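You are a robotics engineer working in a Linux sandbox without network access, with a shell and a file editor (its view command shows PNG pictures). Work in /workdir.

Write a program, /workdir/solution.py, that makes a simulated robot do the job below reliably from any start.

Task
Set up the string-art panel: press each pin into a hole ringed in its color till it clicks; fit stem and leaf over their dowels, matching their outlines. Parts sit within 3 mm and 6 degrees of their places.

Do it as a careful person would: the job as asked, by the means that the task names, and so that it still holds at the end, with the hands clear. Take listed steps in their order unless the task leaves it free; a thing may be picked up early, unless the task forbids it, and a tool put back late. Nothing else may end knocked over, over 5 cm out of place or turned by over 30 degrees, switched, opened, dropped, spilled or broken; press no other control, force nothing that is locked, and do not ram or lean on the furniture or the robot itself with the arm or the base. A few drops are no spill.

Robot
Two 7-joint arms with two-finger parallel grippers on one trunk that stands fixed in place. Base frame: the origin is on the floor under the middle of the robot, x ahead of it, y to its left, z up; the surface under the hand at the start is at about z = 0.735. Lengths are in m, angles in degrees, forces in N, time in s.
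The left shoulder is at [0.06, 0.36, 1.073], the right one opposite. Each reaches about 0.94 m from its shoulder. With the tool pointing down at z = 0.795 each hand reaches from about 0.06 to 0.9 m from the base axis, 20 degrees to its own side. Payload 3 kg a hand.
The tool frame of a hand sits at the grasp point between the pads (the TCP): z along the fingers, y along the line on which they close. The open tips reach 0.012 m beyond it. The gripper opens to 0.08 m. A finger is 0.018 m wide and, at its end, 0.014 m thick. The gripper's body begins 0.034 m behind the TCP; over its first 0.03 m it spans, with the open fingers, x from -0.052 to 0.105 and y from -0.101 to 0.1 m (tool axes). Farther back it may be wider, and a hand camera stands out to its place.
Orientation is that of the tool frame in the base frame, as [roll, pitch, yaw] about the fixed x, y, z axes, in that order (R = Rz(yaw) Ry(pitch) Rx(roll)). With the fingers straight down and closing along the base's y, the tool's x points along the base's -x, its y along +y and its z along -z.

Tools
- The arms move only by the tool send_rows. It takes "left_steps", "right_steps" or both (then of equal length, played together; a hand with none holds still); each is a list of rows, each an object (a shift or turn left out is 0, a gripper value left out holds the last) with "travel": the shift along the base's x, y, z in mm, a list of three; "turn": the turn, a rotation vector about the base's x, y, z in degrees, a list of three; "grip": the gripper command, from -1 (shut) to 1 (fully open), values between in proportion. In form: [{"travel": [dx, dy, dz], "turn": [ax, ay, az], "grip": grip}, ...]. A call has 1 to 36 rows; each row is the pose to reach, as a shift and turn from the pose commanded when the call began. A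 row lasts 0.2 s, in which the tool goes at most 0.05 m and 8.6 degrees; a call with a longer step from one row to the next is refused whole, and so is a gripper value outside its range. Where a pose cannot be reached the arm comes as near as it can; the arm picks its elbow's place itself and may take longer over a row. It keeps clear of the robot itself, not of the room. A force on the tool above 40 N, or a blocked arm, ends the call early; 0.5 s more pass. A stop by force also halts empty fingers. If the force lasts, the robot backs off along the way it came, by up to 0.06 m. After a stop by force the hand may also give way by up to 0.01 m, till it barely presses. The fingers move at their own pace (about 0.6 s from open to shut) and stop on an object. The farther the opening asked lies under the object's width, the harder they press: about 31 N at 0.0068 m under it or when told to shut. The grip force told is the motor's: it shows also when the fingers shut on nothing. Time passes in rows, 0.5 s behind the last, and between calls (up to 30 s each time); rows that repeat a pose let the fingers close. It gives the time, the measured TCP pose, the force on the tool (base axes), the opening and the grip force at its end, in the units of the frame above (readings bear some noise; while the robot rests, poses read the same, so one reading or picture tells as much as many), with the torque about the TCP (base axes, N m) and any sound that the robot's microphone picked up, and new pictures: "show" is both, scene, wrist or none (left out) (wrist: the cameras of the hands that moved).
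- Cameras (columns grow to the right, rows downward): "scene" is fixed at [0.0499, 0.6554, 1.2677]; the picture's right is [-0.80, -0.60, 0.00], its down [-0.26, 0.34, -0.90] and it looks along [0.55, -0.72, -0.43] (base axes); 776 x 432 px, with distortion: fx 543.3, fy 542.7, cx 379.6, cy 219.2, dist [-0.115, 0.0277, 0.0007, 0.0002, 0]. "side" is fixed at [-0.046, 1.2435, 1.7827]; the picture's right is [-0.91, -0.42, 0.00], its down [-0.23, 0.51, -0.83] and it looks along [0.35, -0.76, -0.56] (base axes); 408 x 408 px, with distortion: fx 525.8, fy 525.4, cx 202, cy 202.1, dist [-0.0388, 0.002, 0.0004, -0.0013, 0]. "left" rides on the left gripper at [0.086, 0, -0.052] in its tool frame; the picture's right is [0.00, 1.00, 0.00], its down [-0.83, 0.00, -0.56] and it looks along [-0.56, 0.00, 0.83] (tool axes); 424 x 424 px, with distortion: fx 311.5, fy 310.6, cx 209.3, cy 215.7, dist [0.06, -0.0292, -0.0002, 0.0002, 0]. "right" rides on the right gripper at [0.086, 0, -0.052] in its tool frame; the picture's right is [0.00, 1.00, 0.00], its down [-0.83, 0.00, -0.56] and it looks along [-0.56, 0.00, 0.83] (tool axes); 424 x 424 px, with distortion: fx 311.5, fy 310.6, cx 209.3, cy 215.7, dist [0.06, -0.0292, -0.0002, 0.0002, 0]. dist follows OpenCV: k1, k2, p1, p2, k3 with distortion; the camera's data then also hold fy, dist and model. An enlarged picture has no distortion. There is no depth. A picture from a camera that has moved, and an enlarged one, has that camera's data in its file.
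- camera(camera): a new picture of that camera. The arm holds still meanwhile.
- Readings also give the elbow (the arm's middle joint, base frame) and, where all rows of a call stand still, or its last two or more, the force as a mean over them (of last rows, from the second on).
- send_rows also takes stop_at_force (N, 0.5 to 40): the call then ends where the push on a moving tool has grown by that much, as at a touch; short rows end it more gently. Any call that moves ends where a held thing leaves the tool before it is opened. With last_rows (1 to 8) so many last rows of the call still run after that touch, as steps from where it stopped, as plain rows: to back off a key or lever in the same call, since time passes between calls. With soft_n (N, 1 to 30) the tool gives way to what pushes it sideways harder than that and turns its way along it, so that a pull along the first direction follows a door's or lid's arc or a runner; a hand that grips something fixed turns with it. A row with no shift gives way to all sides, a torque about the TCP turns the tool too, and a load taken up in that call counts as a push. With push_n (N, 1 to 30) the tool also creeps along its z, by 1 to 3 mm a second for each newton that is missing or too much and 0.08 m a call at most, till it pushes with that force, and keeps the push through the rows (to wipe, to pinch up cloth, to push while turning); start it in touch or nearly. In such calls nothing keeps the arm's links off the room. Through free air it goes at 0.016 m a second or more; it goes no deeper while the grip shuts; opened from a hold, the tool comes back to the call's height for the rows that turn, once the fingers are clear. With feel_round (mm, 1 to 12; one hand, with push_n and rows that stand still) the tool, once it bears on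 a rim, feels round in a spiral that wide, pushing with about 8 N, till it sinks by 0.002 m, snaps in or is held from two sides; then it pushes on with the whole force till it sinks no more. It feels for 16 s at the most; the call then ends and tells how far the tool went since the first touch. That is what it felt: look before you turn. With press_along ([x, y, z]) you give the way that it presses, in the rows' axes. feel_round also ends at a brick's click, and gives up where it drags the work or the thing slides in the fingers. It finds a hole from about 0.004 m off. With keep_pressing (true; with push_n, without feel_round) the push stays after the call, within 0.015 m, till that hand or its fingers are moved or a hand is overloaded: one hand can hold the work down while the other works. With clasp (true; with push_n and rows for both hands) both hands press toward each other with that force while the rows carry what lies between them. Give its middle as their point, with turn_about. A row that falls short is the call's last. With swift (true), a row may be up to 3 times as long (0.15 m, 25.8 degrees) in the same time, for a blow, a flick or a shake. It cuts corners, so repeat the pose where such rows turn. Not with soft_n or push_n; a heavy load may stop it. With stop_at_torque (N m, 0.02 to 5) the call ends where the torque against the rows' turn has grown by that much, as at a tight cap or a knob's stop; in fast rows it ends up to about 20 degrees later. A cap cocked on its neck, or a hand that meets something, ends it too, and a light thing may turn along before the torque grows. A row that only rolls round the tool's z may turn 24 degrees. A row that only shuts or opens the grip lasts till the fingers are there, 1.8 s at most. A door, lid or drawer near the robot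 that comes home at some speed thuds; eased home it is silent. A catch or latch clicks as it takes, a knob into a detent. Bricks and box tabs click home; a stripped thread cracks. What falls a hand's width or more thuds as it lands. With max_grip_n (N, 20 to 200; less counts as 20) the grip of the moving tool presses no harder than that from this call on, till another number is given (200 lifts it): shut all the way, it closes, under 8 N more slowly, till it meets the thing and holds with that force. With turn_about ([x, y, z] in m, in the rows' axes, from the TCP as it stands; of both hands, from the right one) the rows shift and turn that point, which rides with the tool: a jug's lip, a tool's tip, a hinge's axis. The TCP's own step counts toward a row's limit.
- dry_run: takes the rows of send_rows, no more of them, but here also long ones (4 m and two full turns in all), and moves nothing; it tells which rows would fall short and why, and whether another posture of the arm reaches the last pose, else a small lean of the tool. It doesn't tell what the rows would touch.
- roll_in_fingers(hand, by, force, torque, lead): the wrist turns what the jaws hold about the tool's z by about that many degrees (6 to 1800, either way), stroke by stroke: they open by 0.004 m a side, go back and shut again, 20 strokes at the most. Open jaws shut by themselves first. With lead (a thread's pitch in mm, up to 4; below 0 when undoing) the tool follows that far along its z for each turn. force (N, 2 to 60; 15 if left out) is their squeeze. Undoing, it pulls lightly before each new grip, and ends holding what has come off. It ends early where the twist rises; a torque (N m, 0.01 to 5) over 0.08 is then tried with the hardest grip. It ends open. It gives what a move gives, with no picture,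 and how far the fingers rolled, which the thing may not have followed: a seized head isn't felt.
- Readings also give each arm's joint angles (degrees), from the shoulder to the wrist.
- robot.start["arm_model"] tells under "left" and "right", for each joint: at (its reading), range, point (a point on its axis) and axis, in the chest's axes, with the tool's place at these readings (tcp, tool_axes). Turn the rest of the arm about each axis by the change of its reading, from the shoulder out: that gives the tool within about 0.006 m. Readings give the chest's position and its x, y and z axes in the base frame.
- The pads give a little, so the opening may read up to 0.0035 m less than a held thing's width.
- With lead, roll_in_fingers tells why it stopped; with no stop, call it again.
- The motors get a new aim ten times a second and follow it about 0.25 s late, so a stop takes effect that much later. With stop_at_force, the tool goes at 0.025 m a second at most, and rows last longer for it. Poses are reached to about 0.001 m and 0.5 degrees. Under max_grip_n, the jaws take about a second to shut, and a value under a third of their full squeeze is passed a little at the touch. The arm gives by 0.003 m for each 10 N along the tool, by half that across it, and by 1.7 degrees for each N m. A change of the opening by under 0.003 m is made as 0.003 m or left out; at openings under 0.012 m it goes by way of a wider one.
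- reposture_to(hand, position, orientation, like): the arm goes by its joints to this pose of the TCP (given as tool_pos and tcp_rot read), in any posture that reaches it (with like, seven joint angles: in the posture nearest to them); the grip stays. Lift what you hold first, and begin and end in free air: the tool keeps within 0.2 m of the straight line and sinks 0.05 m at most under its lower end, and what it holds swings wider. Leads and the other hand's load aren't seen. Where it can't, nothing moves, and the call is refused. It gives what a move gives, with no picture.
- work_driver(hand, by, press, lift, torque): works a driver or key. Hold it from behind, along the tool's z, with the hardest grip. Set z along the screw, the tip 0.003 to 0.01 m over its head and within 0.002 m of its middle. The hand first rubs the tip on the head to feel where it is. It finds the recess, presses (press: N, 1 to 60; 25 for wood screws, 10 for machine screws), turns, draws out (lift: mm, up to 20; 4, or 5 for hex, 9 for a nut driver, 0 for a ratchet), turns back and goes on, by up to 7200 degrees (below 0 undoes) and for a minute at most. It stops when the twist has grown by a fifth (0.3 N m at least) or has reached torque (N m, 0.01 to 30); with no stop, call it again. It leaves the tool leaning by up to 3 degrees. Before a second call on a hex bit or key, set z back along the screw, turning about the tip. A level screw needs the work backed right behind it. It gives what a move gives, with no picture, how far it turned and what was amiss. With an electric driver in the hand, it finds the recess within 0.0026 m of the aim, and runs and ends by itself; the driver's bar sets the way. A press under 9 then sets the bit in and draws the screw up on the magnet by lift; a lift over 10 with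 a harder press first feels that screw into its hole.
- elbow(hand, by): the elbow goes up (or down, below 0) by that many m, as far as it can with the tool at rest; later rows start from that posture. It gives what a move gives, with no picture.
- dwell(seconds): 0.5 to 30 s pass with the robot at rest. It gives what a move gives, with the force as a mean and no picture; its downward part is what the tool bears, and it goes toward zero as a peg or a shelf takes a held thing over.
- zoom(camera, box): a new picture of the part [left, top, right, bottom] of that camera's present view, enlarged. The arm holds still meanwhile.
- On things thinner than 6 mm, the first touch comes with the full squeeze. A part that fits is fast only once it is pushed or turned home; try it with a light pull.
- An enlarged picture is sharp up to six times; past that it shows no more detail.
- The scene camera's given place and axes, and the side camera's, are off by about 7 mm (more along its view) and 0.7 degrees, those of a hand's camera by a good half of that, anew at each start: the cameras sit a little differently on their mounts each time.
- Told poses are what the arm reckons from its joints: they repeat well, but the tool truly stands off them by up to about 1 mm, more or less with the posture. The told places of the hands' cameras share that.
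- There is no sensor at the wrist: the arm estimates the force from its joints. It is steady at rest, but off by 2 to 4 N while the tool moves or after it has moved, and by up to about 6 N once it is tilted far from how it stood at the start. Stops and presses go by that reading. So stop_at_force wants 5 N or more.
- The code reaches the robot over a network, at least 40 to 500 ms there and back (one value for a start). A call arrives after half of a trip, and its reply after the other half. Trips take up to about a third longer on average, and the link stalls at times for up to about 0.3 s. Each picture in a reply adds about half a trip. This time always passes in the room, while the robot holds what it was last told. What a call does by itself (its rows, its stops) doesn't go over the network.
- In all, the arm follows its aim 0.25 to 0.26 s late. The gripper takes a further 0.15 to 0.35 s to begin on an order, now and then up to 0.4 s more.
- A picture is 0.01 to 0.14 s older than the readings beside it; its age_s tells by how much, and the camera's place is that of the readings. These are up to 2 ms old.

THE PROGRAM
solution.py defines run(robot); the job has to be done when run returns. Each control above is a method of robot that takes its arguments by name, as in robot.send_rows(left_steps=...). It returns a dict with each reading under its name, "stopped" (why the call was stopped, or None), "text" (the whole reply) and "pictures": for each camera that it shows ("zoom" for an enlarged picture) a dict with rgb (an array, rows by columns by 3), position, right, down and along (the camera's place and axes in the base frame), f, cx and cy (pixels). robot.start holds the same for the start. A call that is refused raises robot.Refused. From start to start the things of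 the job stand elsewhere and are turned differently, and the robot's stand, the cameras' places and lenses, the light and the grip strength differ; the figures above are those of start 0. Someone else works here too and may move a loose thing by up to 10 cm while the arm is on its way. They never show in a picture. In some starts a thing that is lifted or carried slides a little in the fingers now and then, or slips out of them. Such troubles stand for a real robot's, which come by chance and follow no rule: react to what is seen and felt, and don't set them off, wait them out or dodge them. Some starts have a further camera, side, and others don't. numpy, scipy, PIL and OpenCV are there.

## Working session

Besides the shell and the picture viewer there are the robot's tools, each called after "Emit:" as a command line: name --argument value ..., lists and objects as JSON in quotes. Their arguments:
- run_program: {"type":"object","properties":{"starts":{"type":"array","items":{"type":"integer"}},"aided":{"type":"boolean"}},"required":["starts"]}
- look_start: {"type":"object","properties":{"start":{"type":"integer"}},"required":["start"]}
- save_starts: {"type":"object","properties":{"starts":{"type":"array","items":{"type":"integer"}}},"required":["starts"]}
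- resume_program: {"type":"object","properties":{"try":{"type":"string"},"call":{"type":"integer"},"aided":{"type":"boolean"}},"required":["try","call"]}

Start 0 reads:
clock: 0.0
left_tool_pos: [0.6515, 0.2413, 0.9944]
left_tcp_rot: [-180.0, 0.0, 180.0]
left_wrist_force: [0.0, 0.0, 0.0]
left_torque: [0.0, 0.0, 0.0]
left_width: 0.0799
left_gripper_force: 0.0
left_joint angles: [7.0, 13.9, 4.6, 112.1, -1.4, 54.1, 12.2]
left_elbow: [0.2143, 0.334, 1.3598]
right_tool_pos: [0.5485, -0.2739, 1.0053]
right_tcp_rot: [180.0, 0.0, 179.9]
right_wrist_force: [0.0, 0.0, 0.0]
right_torque: [0.0, 0.0, 0.0]
right_width: 0.0799
right_gripper_force: 0.1
right_joint angles: [5.7, -4.1, 4.3, 133.8, 0.4, 50.2, 9.8]
right_elbow: [0.119, -0.3481, 1.3939]
chest position: [0.0002, 0.0001, 1.073]
chest axes: [[1.0, -0.0002, 0.0], [0.0002, 1.0, 0.0], [0.0, 0.0, 1.0]]
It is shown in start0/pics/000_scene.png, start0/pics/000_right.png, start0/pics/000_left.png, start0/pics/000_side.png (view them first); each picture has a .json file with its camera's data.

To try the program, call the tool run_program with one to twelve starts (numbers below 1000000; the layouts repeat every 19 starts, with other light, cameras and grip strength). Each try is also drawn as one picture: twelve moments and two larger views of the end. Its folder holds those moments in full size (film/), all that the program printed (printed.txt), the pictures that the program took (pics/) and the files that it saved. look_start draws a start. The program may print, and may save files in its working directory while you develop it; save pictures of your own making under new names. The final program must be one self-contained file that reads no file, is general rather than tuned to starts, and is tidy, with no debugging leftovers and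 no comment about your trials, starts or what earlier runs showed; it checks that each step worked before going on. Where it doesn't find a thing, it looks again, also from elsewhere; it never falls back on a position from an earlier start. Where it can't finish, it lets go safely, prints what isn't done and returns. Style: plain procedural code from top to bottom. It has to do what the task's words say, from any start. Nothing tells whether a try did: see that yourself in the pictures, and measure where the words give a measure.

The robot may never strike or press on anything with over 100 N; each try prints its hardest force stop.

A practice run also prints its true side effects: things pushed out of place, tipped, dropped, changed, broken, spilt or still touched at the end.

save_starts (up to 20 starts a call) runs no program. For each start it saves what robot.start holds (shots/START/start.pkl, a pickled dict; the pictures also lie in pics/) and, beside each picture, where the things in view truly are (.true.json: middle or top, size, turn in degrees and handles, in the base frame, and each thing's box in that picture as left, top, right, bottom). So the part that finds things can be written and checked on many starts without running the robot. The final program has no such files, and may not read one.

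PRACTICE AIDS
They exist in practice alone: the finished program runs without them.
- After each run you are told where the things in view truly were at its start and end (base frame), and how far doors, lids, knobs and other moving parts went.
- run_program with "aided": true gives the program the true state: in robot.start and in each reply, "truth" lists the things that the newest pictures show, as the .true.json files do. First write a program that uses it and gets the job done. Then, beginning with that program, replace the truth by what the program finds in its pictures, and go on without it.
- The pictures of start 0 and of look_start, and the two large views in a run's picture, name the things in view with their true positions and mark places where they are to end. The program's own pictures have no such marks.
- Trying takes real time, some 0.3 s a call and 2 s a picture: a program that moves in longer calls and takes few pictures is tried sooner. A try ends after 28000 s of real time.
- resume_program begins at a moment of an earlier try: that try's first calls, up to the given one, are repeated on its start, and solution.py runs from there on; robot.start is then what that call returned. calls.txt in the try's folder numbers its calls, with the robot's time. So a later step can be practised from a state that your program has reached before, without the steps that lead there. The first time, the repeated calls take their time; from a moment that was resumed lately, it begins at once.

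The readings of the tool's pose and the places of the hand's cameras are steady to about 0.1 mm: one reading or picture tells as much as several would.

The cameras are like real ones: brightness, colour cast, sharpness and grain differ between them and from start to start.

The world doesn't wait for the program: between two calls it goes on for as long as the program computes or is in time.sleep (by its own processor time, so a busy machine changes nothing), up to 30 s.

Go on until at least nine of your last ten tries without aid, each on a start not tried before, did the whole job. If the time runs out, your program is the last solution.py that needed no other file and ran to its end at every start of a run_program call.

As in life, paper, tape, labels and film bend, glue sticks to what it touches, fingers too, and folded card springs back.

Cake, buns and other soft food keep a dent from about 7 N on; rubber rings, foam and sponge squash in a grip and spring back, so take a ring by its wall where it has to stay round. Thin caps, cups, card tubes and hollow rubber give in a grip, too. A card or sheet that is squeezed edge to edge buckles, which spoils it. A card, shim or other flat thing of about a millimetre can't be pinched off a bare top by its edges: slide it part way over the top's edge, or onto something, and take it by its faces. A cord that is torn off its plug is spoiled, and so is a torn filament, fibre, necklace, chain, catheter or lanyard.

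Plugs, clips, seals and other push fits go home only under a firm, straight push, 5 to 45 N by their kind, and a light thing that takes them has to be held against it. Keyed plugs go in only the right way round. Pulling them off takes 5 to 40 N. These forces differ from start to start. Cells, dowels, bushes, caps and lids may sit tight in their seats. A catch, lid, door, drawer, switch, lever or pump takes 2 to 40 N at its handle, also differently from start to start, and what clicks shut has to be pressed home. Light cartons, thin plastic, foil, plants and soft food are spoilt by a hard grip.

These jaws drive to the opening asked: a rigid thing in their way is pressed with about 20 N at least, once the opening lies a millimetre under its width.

```bash
cd /workdir && ls -laR . | head -50 && cat start0/pics/*.json; nproc; python3 -V
```

```text
.:
total 16
drwxr-xr-x  4 agent agent 4096 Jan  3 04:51 .
drwxr-xr-x 22 root  root  4096 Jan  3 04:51 ..
drwxr-xr-x  2 agent agent 4096 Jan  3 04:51 pics
drwxr-xr-x  3 agent agent 4096 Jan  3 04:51 start0

./pics:
total 8
drwxr-xr-x 2 agent agent 4096 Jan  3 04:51 .
drwxr-xr-x 4 agent agent 4096 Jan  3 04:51 ..

./start0:
total 12
drwxr-xr-x 3 agent agent 4096 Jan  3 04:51 .
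drwxr-xr-x 4 agent agent 4096 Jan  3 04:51 ..
drwxr-xr-x 2 agent agent 4096 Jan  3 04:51 pics

./start0/pics:
total 1172
drwxr-xr-x 2 agent agent   4096 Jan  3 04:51 .
drwxr-xr-x 3 agent agent   4096 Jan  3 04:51 ..
-rw-r--r-- 1 agent agent    274 Jan  1  1970 000_left.json
-rw-r--r-- 1 agent agent 221554 Jan  1  1970 000_left.png
-rw-r--r-- 1 agent agent    273 Jan  1  1970 000_right.json
-rw-r--r-- 1 agent agent 221016 Jan  1  1970 000_right.png
-rw-r--r-- 1 agent agent    276 Jan  1  1970 000_scene.json
-rw-r--r-- 1 agent agent 457948 Jan  1  1970 000_scene.png
-rw-r--r-- 1 agent agent    276 Jan  1  1970 000_side.json
-rw-r--r-- 1 agent agent 267364 Jan  1  1970 000_side.png
{"position": [0.5646, 0.2402, 1.0474], "right": [0.0021, 1.0, -0.0005], "down": [0.8271, -0.0014, 0.5621], "along": [0.5621, -0.0016, -0.8271], "f": 311.5, "cx": 209.3, "cy": 215.7, "fy": 310.6, "dist": [0.06, -0.0292, -0.0002, 0.0002, 0], "model": "radial", "age_s": 0.051}{"position": [0.4629, -0.2738, 1.0568], "right": [0.0023, 1.0, -0.0007], "down": [0.827, -0.0015, 0.5622], "along": [0.5622, -0.0018, -0.827], "f": 311.5, "cx": 209.3, "cy": 215.7, "fy": 310.6, "dist": [0.06, -0.0292, -0.0002, 0.0002, 0], "model": "radial", "age_s": 0.033}{"position": [0.0499, 0.6554, 1.2677], "right": [-0.7966, -0.6045, 0.0], "down": [-0.2607, 0.3435, -0.9022], "along": [0.5454, -0.7187, -0.4312], "f": 543.3, "cx": 379.6, "cy": 219.2, "fy": 542.7, "dist": [-0.115, 0.0277, 0.0007, 0.0002, 0], "model": "radial", "age_s": 0.088}{"position": [-0.046, 1.2435, 1.7827], "right": [-0.9089, -0.417, 0.0], "down": [-0.2319, 0.5055, -0.8311], "along": [0.3466, -0.7554, -0.5562], "f": 525.8, "cx": 202.0, "cy": 202.1, "fy": 525.4, "dist": [-0.0388, 0.002, 0.0004, -0.0013, 0], "model": "radial", "age_s": 0.072}2
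Python 3.13.15
```

View /workdir/start0/pics/000_scene.png

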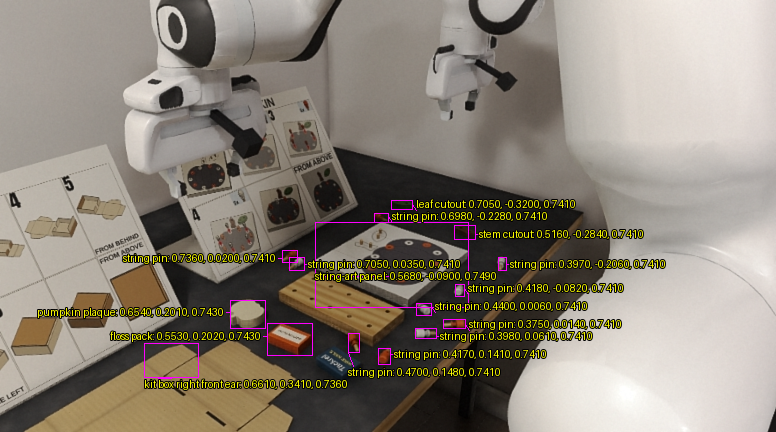

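View /workdir/start0/pics/000_right.png

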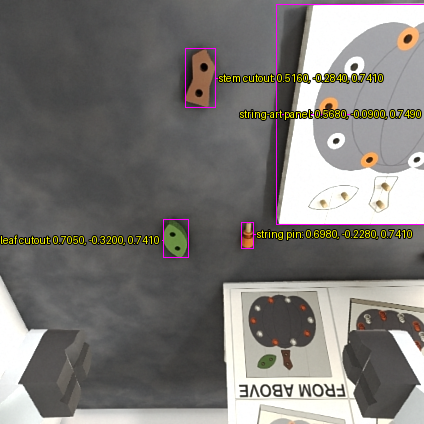

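View /workdir/start0/pics/000_left.png

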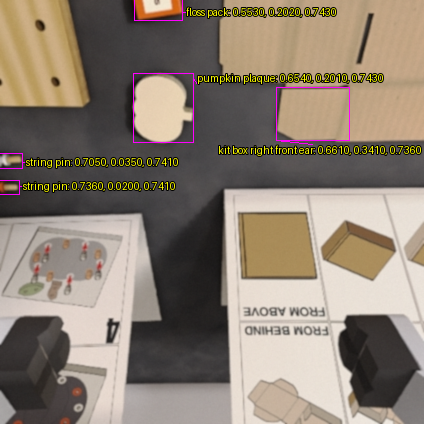

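View /workdir/start0/pics/000_side.png

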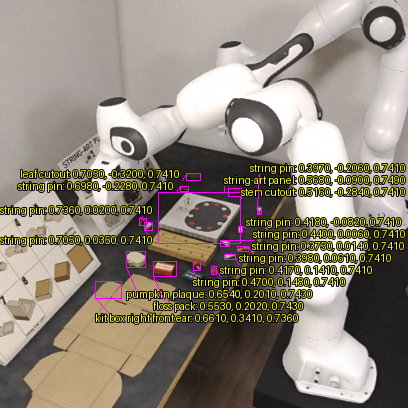

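Emit:
save_starts --starts '[0,1,2,3,4,5,6,7,8,9,10,11,12,13,14,15,16,17,18]'

```text
shots/0: start.pkl, pics/000_scene.true.json, pics/000_right.true.json, pics/000_left.true.json, pics/000_side.true.json
shots/1: start.pkl, pics/000_scene.true.json, pics/000_right.true.json, pics/000_left.true.json, pics/000_side.true.json
shots/2: start.pkl, pics/000_scene.true.json, pics/000_right.true.json, pics/000_left.true.json, pics/000_side.true.json
shots/3: start.pkl, pics/000_scene.true.json, pics/000_right.true.json, pics/000_left.true.json, pics/000_side.true.json
shots/4: start.pkl, pics/000_scene.true.json, pics/000_right.true.json, pics/000_left.true.json, pics/000_side.true.json
shots/5: start.pkl, pics/000_scene.true.json, pics/000_right.true.json, pics/000_left.true.json, pics/000_side.true.json
shots/6: start.pkl, pics/000_scene.true.json, pics/000_right.true.json, pics/000_left.true.json, pics/000_side.true.json
shots/7: start.pkl, pics/000_scene.true.json, pics/000_right.true.json, pics/000_left.true.json, pics/000_side.true.json
shots/8: start.pkl, pics/000_scene.true.json, pics/000_right.true.json, pics/000_left.true.json, pics/000_side.true.json
shots/9: start.pkl, pics/000_scene.true.json, pics/000_right.true.json, pics/000_left.true.json, pics/000_side.true.json
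shots/10: start.pkl, pics/000_scene.true.json, pics/000_right.true.json, pics/000_left.true.json, pics/000_side.true.json
shots/11: start.pkl, pics/000_scene.true.json, pics/000_right.true.json, pics/000_left.true.json, pics/000_side.true.json
shots/12: start.pkl, pics/000_scene.true.json, pics/000_right.true.json, pics/000_left.true.json, pics/000_side.true.json
shots/13: start.pkl, pics/000_scene.true.json, pics/000_right.true.json, pics/000_left.true.json, pics/000_side.true.json
shots/14: start.pkl, pics/000_scene.true.json, pics/000_right.true.json, pics/000_left.true.json, pics/000_side.true.json
shots/15: start.pkl, pics/000_scene.true.json, pics/000_right.true.json, pics/000_left.true.json, pics/000_side.true.json
shots/16: start.pkl, pics/000_scene.true.json, pics/000_right.true.json, pics/000_left.true.json, pics/000_side.true.json
shots/17: start.pkl, pics/000_scene.true.json, pics/000_right.true.json, pics/000_left.true.json, pics/000_side.true.json
shots/18: start.pkl, pics/000_scene.true.json, pics/000_right.true.json, pics/000_left.true.json, pics/000_side.true.json
```

```bash
cd /workdir && ls shots/0 shots/0/pics; cat shots/0/pics/000_scene.true.json; echo; cat shots/0/pics/000_right.true.json; python3 -c "
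import pickle
s=pickle.load(open('shots/0/start.pkl','rb'))
for k,v in s.items():
    if k=='pictures':
        for c,p in v.items(): print(c,{a:(b if a!='rgb' else b.shape) for a,b in p.items()})
    else: print(k,v)
"
```

```text
shots/0:
pics
start.pkl

shots/0/pics:
000_left.json
000_left.png
000_left.true.json
000_right.json
000_right.png
000_right.true.json
000_scene.json
000_scene.png
000_scene.true.json
000_side.json
000_side.png
000_side.true.json
{"time_s": 0.0, "things": [{"name": "string-art panel", "centre": [0.568, -0.09, 0.749], "size": [0.21, 0.21, 0.028], "yaw": -90.0, "tilt": 0, "foot_top_z": [0.735, 0.763], "box": [315, 222, 468, 307]}, {"name": "stem cutout", "centre": [0.516, -0.284, 0.741], "size": [0.024, 0.045, 0.012], "yaw": 75.0, "tilt": 0, "foot_top_z": [0.735, 0.747], "box": [454, 225, 475, 239]}, {"name": "leaf cutout", "centre": [0.705, -0.32, 0.741], "size": [0.055, 0.028, 0.012], "yaw": 12.0, "tilt": 0, "foot_top_z": [0.735, 0.747], "box": [391, 200, 412, 209]}, {"name": "string pin", "centre": [0.375, 0.014, 0.741], "size": [0.014, 0.014, 0.033], "yaw": 87.0, "tilt": 81, "foot_top_z": [0.73, 0.752], "box": [443, 319, 465, 328]}, {"name": "string pin", "centre": [0.44, 0.006, 0.741], "size": [0.014, 0.014, 0.033], "yaw": -77.0, "tilt": 81, "foot_top_z": [0.73, 0.752], "box": [416, 303, 431, 315]}, {"name": "string pin", "centre": [0.417, 0.141, 0.741], "size": [0.014, 0.014, 0.033], "yaw": -123.0, "tilt": 81, "foot_top_z": [0.73, 0.752], "box": [378, 348, 390, 364]}, {"name": "string pin", "centre": [0.705, 0.035, 0.741], "size": [0.014, 0.014, 0.033], "yaw": 90.0, "tilt": 81, "foot_top_z": [0.732, 0.751], "box": [289, 257, 304, 270]}, {"name": "string pin", "centre": [0.698, -0.228, 0.741], "size": [0.014, 0.014, 0.033], "yaw": 127.0, "tilt":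 81, "foot_top_z": [0.73, 0.752], "box": [374, 213, 388, 222]}, {"name": "string pin", "centre": [0.398, 0.061, 0.741], "size": [0.014, 0.014, 0.033], "yaw": 176.0, "tilt": 81, "foot_top_z": [0.73, 0.752], "box": [415, 328, 436, 338]}, {"name": "string pin", "centre": [0.47, 0.148, 0.741], "size": [0.014, 0.014, 0.033], "yaw": -163.0, "tilt": 81, "foot_top_z": [0.73, 0.752], "box": [348, 333, 359, 352]}, {"name": "string pin", "centre": [0.418, -0.082, 0.741], "size": [0.014, 0.014, 0.033], "yaw": -122.0, "tilt": 81, "foot_top_z": [0.73, 0.752], "box": [455, 284, 464, 296]}, {"name": "string pin", "centre": [0.736, 0.02, 0.741], "size": [0.014, 0.014, 0.033], "yaw": 137.0, "tilt": 81, "foot_top_z": [0.73, 0.752], "box": [282, 250, 297, 262]}, {"name": "string pin", "centre": [0.397, -0.206, 0.741], "size": [0.014, 0.014, 0.033], "yaw": 163.0, "tilt": 81, "foot_top_z": [0.73, 0.752], "box": [498, 257, 506, 270]}, {"name": "pumpkin plaque", "centre": [0.654, 0.201, 0.743], "size": [0.057, 0.053, 0.016], "yaw": -10.0, "tilt": 0, "foot_top_z": [0.735, 0.751], "box": [230, 300, 265, 328]}, {"name": "floss pack", "centre": [0.553, 0.202, 0.743], "size": [0.058, 0.034, 0.016], "yaw": 7.0, "tilt": 0, "foot_top_z": [0.735, 0.751], "box": [267, 323, 312, 355]}, {"name": "kit box right front ear", "centre": [0.661, 0.341, 0.736], "handles": [[0.657, 0.318, 0.736]], "moves": "turns", "axis": [-1.0, 0.0, 0.0], "pivot": [0.662, 0.37, 0.736], "now": -0.0, "shut_open": [90.0, 0.0], "box": [144, 343, 198, 377]}]}
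{"time_s": 0.0, "things": [{"name": "string-art panel", "centre": [0.568, -0.09, 0.749], "size": [0.21, 0.21, 0.028], "yaw": -90.0, "tilt": 0, "foot_top_z": [0.735, 0.763], "box": [276, 4, 428, 224]}, {"name": "stem cutout", "centre": [0.516, -0.284, 0.741], "size": [0.024, 0.045, 0.012], "yaw": 75.0, "tilt": 0, "foot_top_z": [0.735, 0.747], "box": [185, 48, 215, 107]}, {"name": "leaf cutout", "centre": [0.705, -0.32, 0.741], "size": [0.055, 0.028, 0.012], "yaw": 12.0, "tilt": 0, "foot_top_z": [0.735, 0.747], "box": [163, 219, 188, 257]}, {"name": "string pin", "centre": [0.375, 0.014, 0.741], "size": [0.014, 0.014, 0.033], "yaw": 87.0, "tilt": 81, "foot_top_z": [0.73, 0.752]}, {"name": "string pin", "centre": [0.44, 0.006, 0.741], "size": [0.014, 0.014, 0.033], "yaw": -77.0, "tilt": 81, "foot_top_z": [0.73, 0.752]}, {"name": "string pin", "centre": [0.417, 0.141, 0.741], "size": [0.014, 0.014, 0.033], "yaw": -123.0, "tilt": 81, "foot_top_z": [0.73, 0.752]}, {"name": "string pin", "centre": [0.705, 0.035, 0.741], "size": [0.014, 0.014, 0.033], "yaw": 90.0, "tilt": 81, "foot_top_z": [0.732, 0.751]}, {"name": "string pin", "centre": [0.698, -0.228, 0.741], "size": [0.014, 0.014, 0.033], "yaw": 127.0, "tilt": 81, "foot_top_z": [0.73, 0.752], "box": [241, 222, 253, 248]}, {"name": "string pin", "centre": [0.398, 0.061, 0.741], "size": [0.014, 0.014, 0.033], "yaw": 176.0, "tilt": 81, "foot_top_z": [0.73, 0.752]}, {"name": "string pin", "centre": [0.47, 0.148, 0.741], "size": [0.014, 0.014, 0.033], "yaw": -163.0, "tilt": 81, "foot_top_z": [0.73, 0.752]}, {"name": "string pin", "centre": [0.418, -0.082, 0.741], "size": [0.014, 0.014, 0.033], "yaw": -122.0, "tilt": 81, "foot_top_z": [0.73, 0.752]}, {"name": "string pin", "centre": [0.736, 0.02, 0.741], "size": [0.014, 0.014, 0.033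], "yaw": 137.0, "tilt": 81, "foot_top_z": [0.73, 0.752]}, {"name": "string pin", "centre": [0.397, -0.206, 0.741], "size": [0.014, 0.014, 0.033], "yaw": 163.0, "tilt": 81, "foot_top_z": [0.73, 0.752]}, {"name": "pumpkin plaque", "centre": [0.654, 0.201, 0.743], "size": [0.057, 0.053, 0.016], "yaw": -10.0, "tilt": 0, "foot_top_z": [0.735, 0.751]}, {"name": "floss pack", "centre": [0.553, 0.202, 0.743], "size": [0.058, 0.034, 0.016], "yaw": 7.0, "tilt": 0, "foot_top_z": [0.735, 0.751]}, {"name": "kit box right front ear", "centre": [0.661, 0.341, 0.736], "handles": [[0.657, 0.318, 0.736]], "moves": "turns", "axis": [-1.0, 0.0, 0.0], "pivot": [0.662, 0.37, 0.736], "now": -0.0, "shut_open": [90.0, 0.0]}]}stopped None
text clock: 0.0
left_tool_pos: [0.6515, 0.2413, 0.9944]
left_tcp_rot: [-180.0, 0.0, 180.0]
left_wrist_force: [0.0, 0.0, 0.0]
left_torque: [0.0, 0.0, 0.0]
left_width: 0.0799
left_gripper_force: 0.0
left_joint angles: [7.0, 13.9, 4.6, 112.1, -1.4, 54.1, 12.2]
left_elbow: [0.2143, 0.334, 1.3598]
right_tool_pos: [0.5485, -0.2739, 1.0053]
right_tcp_rot: [180.0, 0.0, 179.9]
right_wrist_force: [0.0, 0.0, 0.0]
right_torque: [0.0, 0.0, 0.0]
right_width: 0.0799
right_gripper_force: 0.1
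right_joint angles: [5.7, -4.1, 4.3, 133.8, 0.4, 50.2, 9.8]
right_elbow: [0.119, -0.3481, 1.3939]
chest position: [0.0002, 0.0001, 1.073]
chest axes: [[1.0, -0.0002, 0.0], [0.0002, 1.0, 0.0], [0.0, 0.0, 1.0]]
clock 0.0
left_tool_pos [0.6515, 0.2413, 0.9944]
left_tcp_rot [-180.0, 0.0, 180.0]
left_wrist_force [0.0, 0.0, 0.0]
left_torque [0.0, 0.0, 0.0]
left_width 0.0799
left_gripper_force 0.0
left_joint angles [7.0, 13.9, 4.6, 112.1, -1.4, 54.1, 12.2]
left_elbow [0.2143, 0.334, 1.3598]
right_tool_pos [0.5485, -0.2739, 1.0053]
right_tcp_rot [180.0, 0.0, 179.9]
right_wrist_force [0.0, 0.0, 0.0]
right_torque [0.0, 0.0, 0.0]
right_width 0.0799
right_gripper_force 0.1
right_joint angles [5.7, -4.1, 4.3, 133.8, 0.4, 50.2, 9.8]
right_elbow [0.119, -0.3481, 1.3939]
chest position [0.0002, 0.0001, 1.073]
chest axes [[1.0, -0.0002, 0.0], [0.0002, 1.0, 0.0], [0.0, 0.0, 1.0]]
scene {'position': array([0.0499, 0.6554, 1.2677]), 'right': array([-0.7966, -0.6045,  0.    ]), 'down': array([-0.2607,  0.3435, -0.9022]), 'along': array([ 0.5454, -0.7187, -0.4312]), 'f': 543.3, 'cx': 379.6, 'cy': 219.2, 'fy': 542.7, 'dist': array([-0.115 ,  0.0277,  0.0007,  0.0002,  0.    ]), 'model': 'radial', 'age_s': 0.088, 'rgb': (432, 776, 3)}
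right {'position': array([ 0.4629, -0.2738,  1.0568]), 'right': array([ 2.3e-03,  1.0e+00, -7.0e-04]), 'down': array([ 0.827 , -0.0015,  0.5622]), 'along': array([ 0.5622, -0.0018, -0.827 ]), 'f': 311.5, 'cx': 209.3, 'cy': 215.7, 'fy': 310.6, 'dist': array([ 0.06  , -0.0292, -0.0002,  0.0002,  0.    ]), 'model': 'radial', 'age_s': 0.033, 'rgb': (424, 424, 3)}
left {'position': array([0.5646, 0.2402, 1.0474]), 'right': array([ 2.1e-03,  1.0e+00, -5.0e-04]), 'down': array([ 0.8271, -0.0014,  0.5621]), 'along': array([ 0.5621, -0.0016, -0.8271]), 'f': 311.5, 'cx': 209.3, 'cy': 215.7, 'fy': 310.6, 'dist': array([ 0.06  , -0.0292, -0.0002,  0.0002,  0.    ]), 'model': 'radial', 'age_s': 0.051, 'rgb': (424, 424, 3)}
side {'position': array([-0.046 ,  1.2435,  1.7827]), 'right': array([-0.9089, -0.417 ,  0.    ]), 'down': array([-0.2319,  0.5055, -0.8311]), 'along': array([ 0.3466, -0.7554, -0.5562]), 'f': 525.8, 'cx': 202.0, 'cy': 202.1, 'fy': 525.4, 'dist': array([-0.0388,  0.002 ,  0.0004, -0.0013,  0.    ]), 'model': 'radial', 'age_s': 0.072, 'rgb': (408, 408, 3)}
arm_model {'left': {'at': [7.03, 13.87, 4.58, 112.11, -1.38, 54.06, 12.25], 'range': [[-164.0, 164.0], [-99.0, 99.0], [-164.0, 164.0], [6.0, 174.0], [-164.0, 164.0], [-33.0, 179.0], [-209.0, 119.0]], 'point': [[0.06, 0.36, 0.0], [0.06, 0.36, 0.0], [0.1352, 0.3507, 0.3068], [0.2136, 0.3344, 0.2871], [0.5652, 0.26, 0.1285], [0.5652, 0.26, 0.1285], [0.6512, 0.2413, 0.0215]], 'axis': [[0.0, 0.0, -1.0], [0.1223, 0.9925, 0.0], [-0.238, 0.0293, -0.9708], [0.1988, 0.9799, -0.0191], [-0.7913, 0.172, 0.5868], [0.2127, 0.9771, 0.0004], [-0.0002, -0.0003, 1.0]], 'slides': [False, False, False, False, False, False, False], 'tcp': [0.6512, 0.2414, -0.0785], 'tool_axes': [[-1.0, 0.0006, -0.0002], [0.0006, 1.0, 0.0003], [0.0002,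 0.0003, -1.0]]}, 'right': {'at': [5.66, -4.08, 4.31, 133.78, 0.39, 50.25, 9.76], 'range': [[-164.0, 164.0], [-99.0, 99.0], [-164.0, 164.0], [6.0, 174.0], [-164.0, 164.0], [-33.0, 179.0], [-209.0, 119.0]], 'point': [[0.06, -0.36, 0.0], [0.06, -0.36, 0.0], [0.0376, -0.3622, 0.3152], [0.1187, -0.3479, 0.321], [0.4617, -0.2887, 0.1391], [0.4617, -0.2887, 0.1391], [0.5485, -0.2738, 0.0322]], 'axis': [[0.0, 0.0, 1.0], [-0.0986, 0.9951, 0.0], [-0.0708, -0.007, 0.9975], [-0.173, 0.9849, -0.0053], [0.7582, 0.1297, -0.639], [-0.1687, 0.9857, -0.0001], [0.0006, 0.0, -1.0]], 'slides': [False, False, False, False, False, False, False], 'tcp': [0.5486, -0.2738, -0.0678], 'tool_axes': [[-1.0, 0.0008, -0.0006], [0.0008, 1.0, 0.0], [0.0006, 0.0, -1.0]]}}
```

```bash
cd /workdir && python3 -c "
import json,pickle
for s in range(19):
    seen={}
    for c in ['scene','left','right','side']:
        try: t=json.load(open(f'shots/{s}/pics/000_{c}.true.json'))
        except: continue
        for th in t['things']: seen[(th['name'],tuple(th['centre']))]=th
    st=pickle.load(open(f'shots/{s}/start.pkl','rb'))
    print('==',s,st['left_tool_pos'],st['right_tool_pos'],st['chest position'],st['chest axes'][0],list(st['pictures']), st['pictures']['left']['f'], st['pictures']['scene']['position'])
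    pins=[]
    for (n,c),th in seen.items():
        if n=='string pin': pins.append((c[0],c[1],c[2],th['tilt'])); sz=th['size']
        else: print('  ',n,c,th.get('size'),th.get('yaw'),th.get('tilt'))
    print('  ',len(pins),sz,pins)
"
python3 -c "
from PIL import Image
import numpy as np
ims=[Image.open(f'/workdir/shots/{s}/pics/000_scene.png').convert('RGB') for s in range(19)]
print([i.size for i in ims])
for k in range(0,19,6):
    W=Image.new('RGB',(776*2,432*3))
    for j,im in enumerate(ims[k:k+6]): W.paste(im,((j%2)*776,(j//2)*432))
    W.save(f'/tmp/m{k}.png')
"
```

```text
== 0 [0.6515, 0.2413, 0.9944] [0.5485, -0.2739, 1.0053] [0.0002, 0.0001, 1.073] [1.0, -0.0002, 0.0] ['scene', 'right', 'left', 'side'] 311.5 [0.0499 0.6554 1.2677]
   string-art panel (0.568, -0.09, 0.749) [0.21, 0.21, 0.028] -90.0 0
   stem cutout (0.516, -0.284, 0.741) [0.024, 0.045, 0.012] 75.0 0
   leaf cutout (0.705, -0.32, 0.741) [0.055, 0.028, 0.012] 12.0 0
   pumpkin plaque (0.654, 0.201, 0.743) [0.057, 0.053, 0.016] -10.0 0
   floss pack (0.553, 0.202, 0.743) [0.058, 0.034, 0.016] 7.0 0
   kit box right front ear (0.661, 0.341, 0.736) None None None
   10 [0.014, 0.014, 0.033] [(0.375, 0.014, 0.741, 81), (0.44, 0.006, 0.741, 81), (0.417, 0.141, 0.741, 81), (0.705, 0.035, 0.741, 81), (0.698, -0.228, 0.741, 81), (0.398, 0.061, 0.741, 81), (0.47, 0.148, 0.741, 81), (0.418, -0.082, 0.741, 81), (0.736, 0.02, 0.741, 81), (0.397, -0.206, 0.741, 81)]
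== 1 [0.5791, 0.2509, 1.055] [0.5613, -0.1535, 1.0098] [0.0003, -0.0, 1.0729] [1.0, -0.0002, 0.0] ['scene', 'right', 'left', 'side'] 311.5 [0.1119 0.7325 1.2393]
   string-art panel (0.509, -0.081, 0.749) [0.21, 0.21, 0.028] -93.0 0
   stem cutout (0.346, -0.195, 0.741) [0.024, 0.045, 0.012] 136.0 0
   leaf cutout (0.542, -0.272, 0.741) [0.055, 0.028, 0.012] -55.0 0
   leaflet (0.805, -0.182, 0.868) [0.42, 0.193, 0.265] -99.0 0
   pumpkin plaque (0.604, 0.201, 0.743) [0.057, 0.053, 0.016] -10.0 0
   floss pack (0.503, 0.202, 0.743) [0.058, 0.034, 0.016] 7.0 0
   10 [0.014, 0.014, 0.033] [(0.348, 0.107, 0.741, 81), (0.363, 0.011, 0.741, 81), (0.636, 0.088, 0.741, 81), (0.335, 0.212, 0.741, 81), (0.673, 0.184, 0.741, 81), (0.637, -0.262, 0.741, 81), (0.458, 0.114, 0.759, 0), (0.375, 0.156, 0.741, 81), (0.313, 0.045, 0.741, 81), (0.647, -0.061, 0.741, 81)]
== 2 [0.6069, 0.1752, 1.0086] [0.5381, -0.3267, 1.0073] [-0.0001, -0.0002, 1.073] [1.0, 0.0, 0.0] ['scene', 'right', 'left', 'side'] 311.5 [0.1656 1.0277 1.1431]
   string-art panel (0.618, -0.14, 0.749) [0.21, 0.21, 0.028] -90.0 0
   stem cutout (0.513, -0.291, 0.741) [0.024, 0.045, 0.012] -116.0 0
   leaf cutout (0.714, -0.345, 0.741) [0.055, 0.028, 0.012] -10.0 0
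   floss pack (0.603, 0.152, 0.743) [0.058, 0.034, 0.016] 7.0 0
   kit box inner wall (0.608, 0.231, 0.736) None None None
   pumpkin plaque (0.704, 0.151, 0.743) [0.057, 0.053, 0.016] -10.0 0
   10 [0.014, 0.014, 0.033] [(0.746, 0.014, 0.741, 81), (0.471, -0.122, 0.741, 81), (0.47, 0.08, 0.741, 81), (0.44, 0.151, 0.741, 81), (0.454, -0.038, 0.741, 81), (0.686, 0.094, 0.741, 81), (0.452, 0.014, 0.741, 81), (0.733, 0.072, 0.741, 81), (0.758, -0.166, 0.741, 81), (0.449, -0.244, 0.741, 81)]
== 3 [0.5581, 0.0943, 1.0013] [0.5433, -0.3634, 1.0227] [-0.0001, 0.0001, 1.0729] [1.0, -0.0002, 0.0] ['scene', 'right', 'left', 'side'] 311.5 [0.1586 0.5413 1.2195]
   string-art panel (0.562, -0.224, 0.749) [0.21, 0.21, 0.028] -89.0 0
   stem cutout (0.55, -0.427, 0.741) [0.024, 0.045, 0.012] 46.0 0
   leaf cutout (0.707, -0.074, 0.741) [0.055, 0.028, 0.012] 81.0 0
   floss pack (0.553, 0.102, 0.743) [0.058, 0.034, 0.016] 7.0 0
   pumpkin plaque (0.654, 0.101, 0.743) [0.057, 0.053, 0.016] -10.0 0
   nail tin (0.458, 0.1, 0.743) [0.056, 0.038, 0.016] -6.0 0
   10 [0.014, 0.014, 0.033] [(0.752, 0.025, 0.741, 81), (0.702, -0.167, 0.741, 81), (0.394, -0.295, 0.741, 81), (0.691, 0.002, 0.741, 81), (0.405, -0.239, 0.741, 81), (0.381, 0.082, 0.741, 81), (0.401, -0.111, 0.741, 81), (0.4, -0.023, 0.741, 81), (0.536, 0.056, 0.741, 81), (0.666, -0.051, 0.741, 81)]
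== 4 [0.4788, 0.2146, 0.9837] [0.5378, -0.2773, 1.0827] [-0.0, -0.0001, 1.073] [1.0, -0.0002, 0.0] ['scene', 'right', 'left', 'side'] 311.5 [0.0614 1.0522 1.2073]
   string-art panel (0.568, -0.09, 0.749) [0.21, 0.21, 0.028] -90.0 0
   stem cutout (0.412, -0.092, 0.741) [0.024, 0.045, 0.012] -53.0 0
   leaf cutout (0.665, -0.29, 0.741) [0.055, 0.028, 0.012] 157.0 0
   nail tin (0.458, 0.2, 0.743) [0.056, 0.038, 0.016] -6.0 0
   floss pack (0.553, 0.202, 0.743) [0.058, 0.034, 0.016] 7.0 0
   kit box inner wall (0.558, 0.281, 0.736) None None None
   10 [0.014, 0.014, 0.033] [(0.598, 0.037, 0.741, 81), (0.691, 0.128, 0.741, 81), (0.415, -0.16, 0.741, 81), (0.395, 0.085, 0.741, 81), (0.718, -0.006, 0.741, 81), (0.394, 0.034, 0.741, 81), (0.532, 0.16, 0.742, 90), (0.399, 0.151, 0.741, 81), (0.711, 0.046, 0.741, 81), (0.716, -0.116, 0.741, 81)]
== 5 [0.4818, 0.0569, 1.0249] [0.5777, -0.3311, 0.9911] [-0.0001, 0.0001, 1.0731] [1.0, 0.0, 0.0] ['scene', 'right', 'left', 'side'] 311.5 [0.3585 0.6827 1.1009]
   string-art panel (0.574, -0.131, 0.749) [0.21, 0.21, 0.028] -90.0 0
   stem cutout (0.637, -0.318, 0.741) [0.024, 0.045, 0.012] -97.0 0
   leaf cutout (0.418, -0.291, 0.741) [0.055, 0.028, 0.012] 66.0 0
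   pin holder (0.548, 0.09, 0.745) [0.084, 0.2, 0.02] -90.0 0
   nail tin (0.458, 0.2, 0.743) [0.056, 0.038, 0.016] -6.0 0
   floss pack (0.553, 0.202, 0.743) [0.058, 0.034, 0.016] 7.0 0
   10 [0.014, 0.014, 0.033] [(0.497, -0.282, 0.741, 81), (0.407, 0.069, 0.741, 81), (0.429, -0.088, 0.741, 81), (0.381, 0.015, 0.741, 81), (0.494, 0.006, 0.741, 81), (0.441, -0.148, 0.741, 81), (0.403, -0.153, 0.741, 81), (0.429, -0.031, 0.741, 81), (0.697, 0.1, 0.741, 81), (0.719, -0.043, 0.741, 81)]
== 6 [0.5508, 0.2758, 1.0155] [0.5258, -0.2619, 1.082] [0.0001, 0.0001, 1.073] [1.0, -0.0002, 0.0] ['scene', 'right', 'left', 'side'] 311.5 [0.0812 0.7138 1.1844]
   string-art panel (0.508, -0.1, 0.749) [0.21, 0.21, 0.028] -93.0 0
   stem cutout (0.356, -0.273, 0.741) [0.024, 0.045, 0.012] -88.0 0
   leaf cutout (0.532, -0.282, 0.741) [0.055, 0.028, 0.012] -23.0 0
   kit box inner wall (0.508, 0.281, 0.736) None None None
   kit box wall top (0.508, 0.31, 0.736) None None None
   floss pack (0.503, 0.202, 0.743) [0.058, 0.034, 0.016] 7.0 0
   10 [0.014, 0.014, 0.033] [(0.485, 0.153, 0.741, 81), (0.405, 0.148, 0.741, 81), (0.36, -0.132, 0.741, 81), (0.337, 0.162, 0.741, 81), (0.65, -0.179, 0.741, 81), (0.367, 0.072, 0.741, 81), (0.67, 0.012, 0.741, 81), (0.348, 0.017, 0.741, 81), (0.625, -0.281, 0.741, 81), (0.333, -0.07, 0.741, 81)]
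== 7 [0.5503, 0.1586, 1.0309] [0.4615, -0.2729, 1.0629] [0.0001, -0.0, 1.0729] [1.0, -0.0002, 0.0] ['scene', 'right', 'left', 'side'] 311.5 [0.5801 0.6534 1.1597]
   string-art panel (0.468, -0.09, 0.749) [0.21, 0.21, 0.028] -90.0 0
   stem cutout (0.501, -0.314, 0.741) [0.024, 0.045, 0.012] 5.0 0
   leaf cutout (0.376, -0.303, 0.741) [0.055, 0.028, 0.012] 53.0 0
   pumpkin plaque (0.554, 0.201, 0.743) [0.057, 0.053, 0.016] -10.0 0
   floss pack (0.453, 0.202, 0.743) [0.058, 0.034, 0.016] 7.0 0
   pin holder (0.448, 0.09, 0.745) [0.084, 0.2, 0.02] -90.0 0
   10 [0.014, 0.014, 0.033] [(0.315, -0.145, 0.741, 81), (0.287, 0.034, 0.741, 81), (0.61, -0.188, 0.741, 81), (0.601, 0.043, 0.741, 81), (0.463, 0.15, 0.741, 81), (0.611, -0.037, 0.741, 81), (0.593, 0.075, 0.741, 81), (0.473, -0.249, 0.741, 81), (0.292, 0.146, 0.741, 81), (0.319, -0.037, 0.741, 81)]
== 8 [0.6233, 0.2641, 1.0429] [0.5555, -0.2007, 1.0573] [0.0001, 0.0, 1.0729] [1.0, -0.0002, 0.0] ['scene', 'right', 'left', 'side'] 311.5 [0.042  0.6782 1.2496]
   string-art panel (0.568, -0.09, 0.749) [0.21, 0.21, 0.028] -90.0 0
   stem cutout (0.673, -0.275, 0.741) [0.024, 0.045, 0.012] -137.0 0
   leaf cutout (0.498, -0.298, 0.741) [0.055, 0.028, 0.012] 34.0 0
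   pumpkin plaque (0.654, 0.201, 0.743) [0.057, 0.053, 0.016] -10.0 0
   kit box inner wall (0.558, 0.281, 0.736) None None None
   floss pack (0.553, 0.202, 0.743) [0.058, 0.034, 0.016] 7.0 0
   10 [0.014, 0.014, 0.033] [(0.727, -0.052, 0.741, 81), (0.437, -0.067, 0.741, 81), (0.405, 0.002, 0.741, 81), (0.431, 0.152, 0.741, 81), (0.757, 0.085, 0.741, 81), (0.391, 0.079, 0.741, 81), (0.392, -0.037, 0.741, 81), (0.701, -0.174, 0.741, 81), (0.432, -0.242, 0.741, 81), (0.383, 0.129, 0.741, 81)]
== 9 [0.591, 0.1793, 1.0376] [0.611, -0.3103, 1.0686] [-0.0001, 0.0001, 1.0729] [1.0, -0.0002, 0.0] ['scene', 'right', 'left', 'side'] 311.5 [0.4201 0.6676 1.2506]
   string-art panel (0.568, -0.09, 0.749) [0.21, 0.21, 0.028] -90.0 0
   stem cutout (0.467, -0.264, 0.741) [0.024, 0.045, 0.012] 84.0 0
   leaf cutout (0.413, -0.339, 0.741) [0.055, 0.028, 0.012] 27.0 0
   floss pack (0.553, 0.202, 0.743) [0.058, 0.034, 0.016] 7.0 0
   pumpkin plaque (0.654, 0.201, 0.743) [0.057, 0.053, 0.016] -10.0 0
   pin holder (0.548, 0.09, 0.745) [0.084, 0.2, 0.02] -90.0 0
   10 [0.014, 0.014, 0.033] [(0.398, -0.117, 0.741, 81), (0.418, -0.185, 0.741, 81), (0.616, 0.041, 0.741, 81), (0.393, -0.013, 0.741, 81), (0.713, -0.113, 0.741, 81), (0.441, 0.076, 0.741, 81), (0.524, 0.154, 0.741, 81), (0.705, 0.025, 0.741, 81), (0.397, 0.036, 0.741, 81), (0.393, 0.136, 0.741, 81)]
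== 10 [0.6369, 0.147, 1.056] [0.4882, -0.427, 1.0177] [-0.0001, -0.0, 1.0731] [1.0, 0.0, 0.0] ['scene', 'right', 'left', 'side'] 311.5 [0.527  0.6493 1.1826]
   string-art panel (0.668, -0.14, 0.749) [0.21, 0.21, 0.028] -90.0 0
   stem cutout (0.73, -0.313, 0.741) [0.024, 0.045, 0.012] -31.0 0
   leaf cutout (0.644, -0.319, 0.741) [0.055, 0.028, 0.012] 129.0 0
   floss pack (0.653, 0.152, 0.743) [0.058, 0.034, 0.016] 7.0 0
   nail tin (0.558, 0.15, 0.743) [0.056, 0.038, 0.016] -6.0 0
   pin holder (0.648, 0.04, 0.745) [0.084, 0.2, 0.02] -90.0 0
   10 [0.014, 0.014, 0.033] [(0.513, -0.162, 0.741, 81), (0.573, -0.298, 0.741, 81), (0.5, -0.066, 0.741, 81), (0.485, 0.077, 0.741, 81), (0.817, 0.044, 0.741, 81), (0.529, 0.021, 0.741, 81), (0.531, -0.213, 0.741, 81), (0.675, -0.014, 0.741, 81), (0.81, -0.16, 0.741, 81), (0.803, -0.248, 0.741, 81)]
== 11 [0.655, 0.2091, 1.0217] [0.5557, -0.24, 1.023] [-0.0002, 0.0001, 1.0729] [1.0, -0.0002, 0.0] ['scene', 'right', 'left', 'side'] 311.5 [0.0841 0.5422 1.2571]
   string-art panel (0.689, -0.127, 0.749) [0.21, 0.21, 0.028] -99.0 0
   stem cutout (0.711, -0.322, 0.741) [0.024, 0.045, 0.012] -58.0 0
   leaf cutout (0.775, -0.319, 0.741) [0.055, 0.028, 0.012] -85.0 0
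   floss pack (0.653, 0.202, 0.743) [0.058, 0.034, 0.016] 7.0 0
   kit box inner wall (0.658, 0.281, 0.736) None None None
   nail tin (0.558, 0.2, 0.743) [0.056, 0.038, 0.016] -6.0 0
   10 [0.014, 0.014, 0.033] [(0.655, 0.142, 0.742, 90), (0.534, -0.048, 0.741, 81), (0.488, 0.014, 0.741, 81), (0.625, 0.033, 0.741, 81), (0.799, 0.03, 0.741, 81), (0.486, 0.111, 0.741, 81), (0.496, -0.109, 0.741, 81), (0.83, 0.143, 0.741, 81), (0.585, 0.157, 0.741, 81), (0.801, 0.101, 0.741, 81)]
== 12 [0.615, 0.0371, 0.9967] [0.4021, -0.3502, 1.0536] [0.0001, 0.0, 1.0731] [1.0, 0.0, 0.0] ['scene', 'right', 'left', 'side'] 311.5 [0.2582 0.9487 1.2373]
   string-art panel (0.567, -0.178, 0.749) [0.21, 0.21, 0.028] -1.0 0
   stem cutout (0.375, -0.404, 0.741) [0.024, 0.045, 0.012] -177.0 0
   leaf cutout (0.535, -0.376, 0.741) [0.055, 0.028, 0.012] -22.0 0
   pumpkin plaque (0.604, 0.101, 0.743) [0.057, 0.053, 0.016] -10.0 0
   pin holder (0.498, -0.01, 0.745) [0.084, 0.2, 0.02] -90.0 0
   floss pack (0.503, 0.102, 0.743) [0.058, 0.034, 0.016] 7.0 0
   10 [0.014, 0.014, 0.033] [(0.331, -0.066, 0.741, 81), (0.448, -0.334, 0.741, 81), (0.425, -0.265, 0.741, 81), (0.36, -0.214, 0.741, 81), (0.346, -0.133, 0.741, 81), (0.417, -0.143, 0.741, 81), (0.389, -0.279, 0.741, 81), (0.677, -0.019, 0.741, 81), (0.364, 0.006, 0.741, 81), (0.413, -0.075, 0.741, 81)]
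== 13 [0.6389, 0.1388, 1.0323] [0.6164, -0.267, 0.9815] [-0.0002, 0.0, 1.073] [1.0, -0.0002, 0.0] ['scene', 'right', 'left', 'side'] 311.5 [0.2889 0.6336 1.064 ]
   string-art panel (0.568, -0.14, 0.749) [0.21, 0.21, 0.028] -90.0 0
   stem cutout (0.442, -0.308, 0.741) [0.024, 0.045, 0.012] 95.0 0
   leaf cutout (0.506, -0.422, 0.741) [0.055, 0.028, 0.012] -131.0 0
   pumpkin plaque (0.654, 0.151, 0.743) [0.057, 0.053, 0.016] -10.0 0
   floss pack (0.553, 0.152, 0.743) [0.058, 0.034, 0.016] 7.0 0
   leaflet (0.866, -0.149, 0.868) [0.42, 0.193, 0.265] -84.0 0
   10 [0.014, 0.014, 0.033] [(0.399, -0.12, 0.741, 81), (0.561, -0.336, 0.741, 81), (0.421, -0.04, 0.741, 81), (0.68, 0.099, 0.741, 81), (0.383, 0.068, 0.741, 81), (0.618, -0.296, 0.741, 81), (0.684, -0.008, 0.741, 81), (0.422, -0.177, 0.741, 81), (0.373, -0.02, 0.741, 81), (0.387, 0.023, 0.741, 81)]
== 14 [0.5684, 0.1486, 1.0122] [0.6069, -0.2894, 0.9945] [-0.0, 0.0, 1.0731] [1.0, -0.0002, 0.0] ['scene', 'right', 'left', 'side'] 311.5 [0.3032 0.643  1.1863]
   string-art panel (0.668, -0.09, 0.749) [0.21, 0.21, 0.028] -90.0 0
   stem cutout (0.758, -0.275, 0.741) [0.024, 0.045, 0.012] 101.0 0
   leaf cutout (0.799, -0.372, 0.741) [0.055, 0.028, 0.012] -108.0 0
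   nail tin (0.558, 0.2, 0.743) [0.056, 0.038, 0.016] -6.0 0
   pin holder (0.648, 0.09, 0.745) [0.084, 0.2, 0.02] -90.0 0
   floss pack (0.653, 0.202, 0.743) [0.058, 0.034, 0.016] 7.0 0
   10 [0.014, 0.014, 0.033] [(0.53, 0.018, 0.741, 81), (0.617, 0.154, 0.741, 81), (0.705, 0.149, 0.742, 90), (0.54, 0.09, 0.741, 81), (0.826, 0.024, 0.741, 81), (0.811, -0.192, 0.741, 81), (0.817, -0.026, 0.741, 81), (0.551, -0.237, 0.741, 81), (0.499, 0.08, 0.741, 81), (0.506, -0.074, 0.741, 81)]
== 15 [0.5476, 0.2681, 1.0727] [0.6534, -0.1522, 1.0069] [-0.0001, 0.0, 1.073] [1.0, 0.0, 0.0] ['scene', 'right', 'left', 'side'] 311.5 [0.1747 0.761  1.0692]
   string-art panel (0.454, -0.106, 0.749) [0.21, 0.21, 0.028] -87.0 0
   stem cutout (0.487, -0.324, 0.741) [0.024, 0.045, 0.012] 119.0 0
   leaf cutout (0.636, -0.241, 0.741) [0.055, 0.028, 0.012] 3.0 0
   leaflet (0.826, -0.101, 0.868) [0.42, 0.193, 0.265] -83.0 0
   kit box inner wall (0.508, 0.281, 0.736) None None None
   floss pack (0.503, 0.202, 0.743) [0.058, 0.034, 0.016] 7.0 0
   10 [0.014, 0.014, 0.033] [(0.65, 0.072, 0.741, 81), (0.621, 0.143, 0.741, 81), (0.623, -0.02, 0.741, 81), (0.353, 0.04, 0.741, 81), (0.653, 0.116, 0.741, 81), (0.576, 0.113, 0.759, 0), (0.679, 0.161, 0.741, 81), (0.645, -0.11, 0.741, 81), (0.666, -0.159, 0.741, 81), (0.484, 0.156, 0.741, 81)]
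== 16 [0.5047, 0.2202, 1.0364] [0.6184, -0.2505, 1.0493] [0.0, 0.0001, 1.073] [1.0, -0.0002, 0.0] ['scene', 'right', 'left', 'side'] 311.5 [0.3777 0.7069 1.151 ]
   string-art panel (0.568, -0.09, 0.749) [0.21, 0.21, 0.028] -90.0 0
   stem cutout (0.492, -0.256, 0.741) [0.024, 0.045, 0.012] 119.0 0
   leaf cutout (0.467, -0.346, 0.741) [0.055, 0.028, 0.012] -105.0 0
   nail tin (0.458, 0.2, 0.743) [0.056, 0.038, 0.016] -6.0 0
   floss pack (0.553, 0.202, 0.743) [0.058, 0.034, 0.016] 7.0 0
   kit box inner wall (0.558, 0.281, 0.736) None None None
   10 [0.014, 0.014, 0.033] [(0.587, 0.146, 0.741, 81), (0.39, -0.215, 0.741, 81), (0.387, -0.005, 0.741, 81), (0.422, -0.074, 0.741, 81), (0.726, -0.092, 0.741, 81), (0.396, -0.136, 0.741, 81), (0.735, -0.158, 0.741, 81), (0.694, 0.072, 0.741, 81), (0.617, -0.324, 0.741, 81), (0.411, 0.109, 0.741, 81)]
== 17 [0.5661, 0.2082, 1.0314] [0.6367, -0.2299, 1.0269] [0.0, 0.0, 1.073] [1.0, -0.0002, 0.0] ['scene', 'right', 'left', 'side'] 311.5 [0.2922 0.6415 1.0469]
   string-art panel (0.668, -0.09, 0.749) [0.21, 0.21, 0.028] -90.0 0
   stem cutout (0.586, -0.395, 0.741) [0.024, 0.045, 0.012] -1.0 0
   leaf cutout (0.753, -0.275, 0.741) [0.055, 0.028, 0.012] 178.0 0
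   nail tin (0.558, 0.2, 0.743) [0.056, 0.038, 0.016] -6.0 0
   floss pack (0.653, 0.202, 0.743) [0.058, 0.034, 0.016] 7.0 0
   kit box inner wall (0.658, 0.281, 0.736) None None None
   10 [0.014, 0.014, 0.033] [(0.514, -0.016, 0.741, 81), (0.82, 0.048, 0.741, 81), (0.641, -0.245, 0.741, 81), (0.652, 0.033, 0.741, 81), (0.493, -0.206, 0.741, 81), (0.5, 0.07, 0.741, 81), (0.809, -0.024, 0.741, 81), (0.779, 0.134, 0.741, 81), (0.556, -0.233, 0.741, 81), (0.512, 0.024, 0.741, 81)]
== 18 [0.5749, 0.1854, 1.0381] [0.523, -0.3407, 0.9753] [-0.0001, 0.0, 1.073] [1.0, -0.0002, 0.0] ['scene', 'right', 'left', 'side'] 311.5 [0.2058 0.5811 1.1771]
   string-art panel (0.677, -0.174, 0.749) [0.21, 0.21, 0.028] -93.0 0
   stem cutout (0.494, -0.254, 0.741) [0.024, 0.045, 0.012] 23.0 0
   leaf cutout (0.687, -0.416, 0.741) [0.055, 0.028, 0.012] -2.0 0
   nail tin (0.558, 0.15, 0.743) [0.056, 0.038, 0.016] -6.0 0
   floss pack (0.653, 0.152, 0.743) [0.058, 0.034, 0.016] 7.0 0
   kit box inner wall (0.658, 0.231, 0.736) None None None
   10 [0.014, 0.014, 0.033] [(0.5, -0.01, 0.741, 81), (0.76, 0.007, 0.741, 81), (0.535, 0.104, 0.741, 81), (0.501, 0.048, 0.741, 81), (0.681, 0.105, 0.741, 81), (0.814, 0.03, 0.741, 81), (0.82, 0.099, 0.741, 81), (0.786, 0.088, 0.741, 81), (0.814, -0.021, 0.741, 81), (0.518, -0.101, 0.741, 81)]
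[(776, 432), (776, 432), (776, 432), (776, 432), (776, 432), (776, 432), (776, 432), (776, 432), (776, 432), (776, 432), (776, 432), (776, 432), (776, 432), (776, 432), (776, 432), (776, 432), (776, 432), (776, 432), (776, 432)]
```

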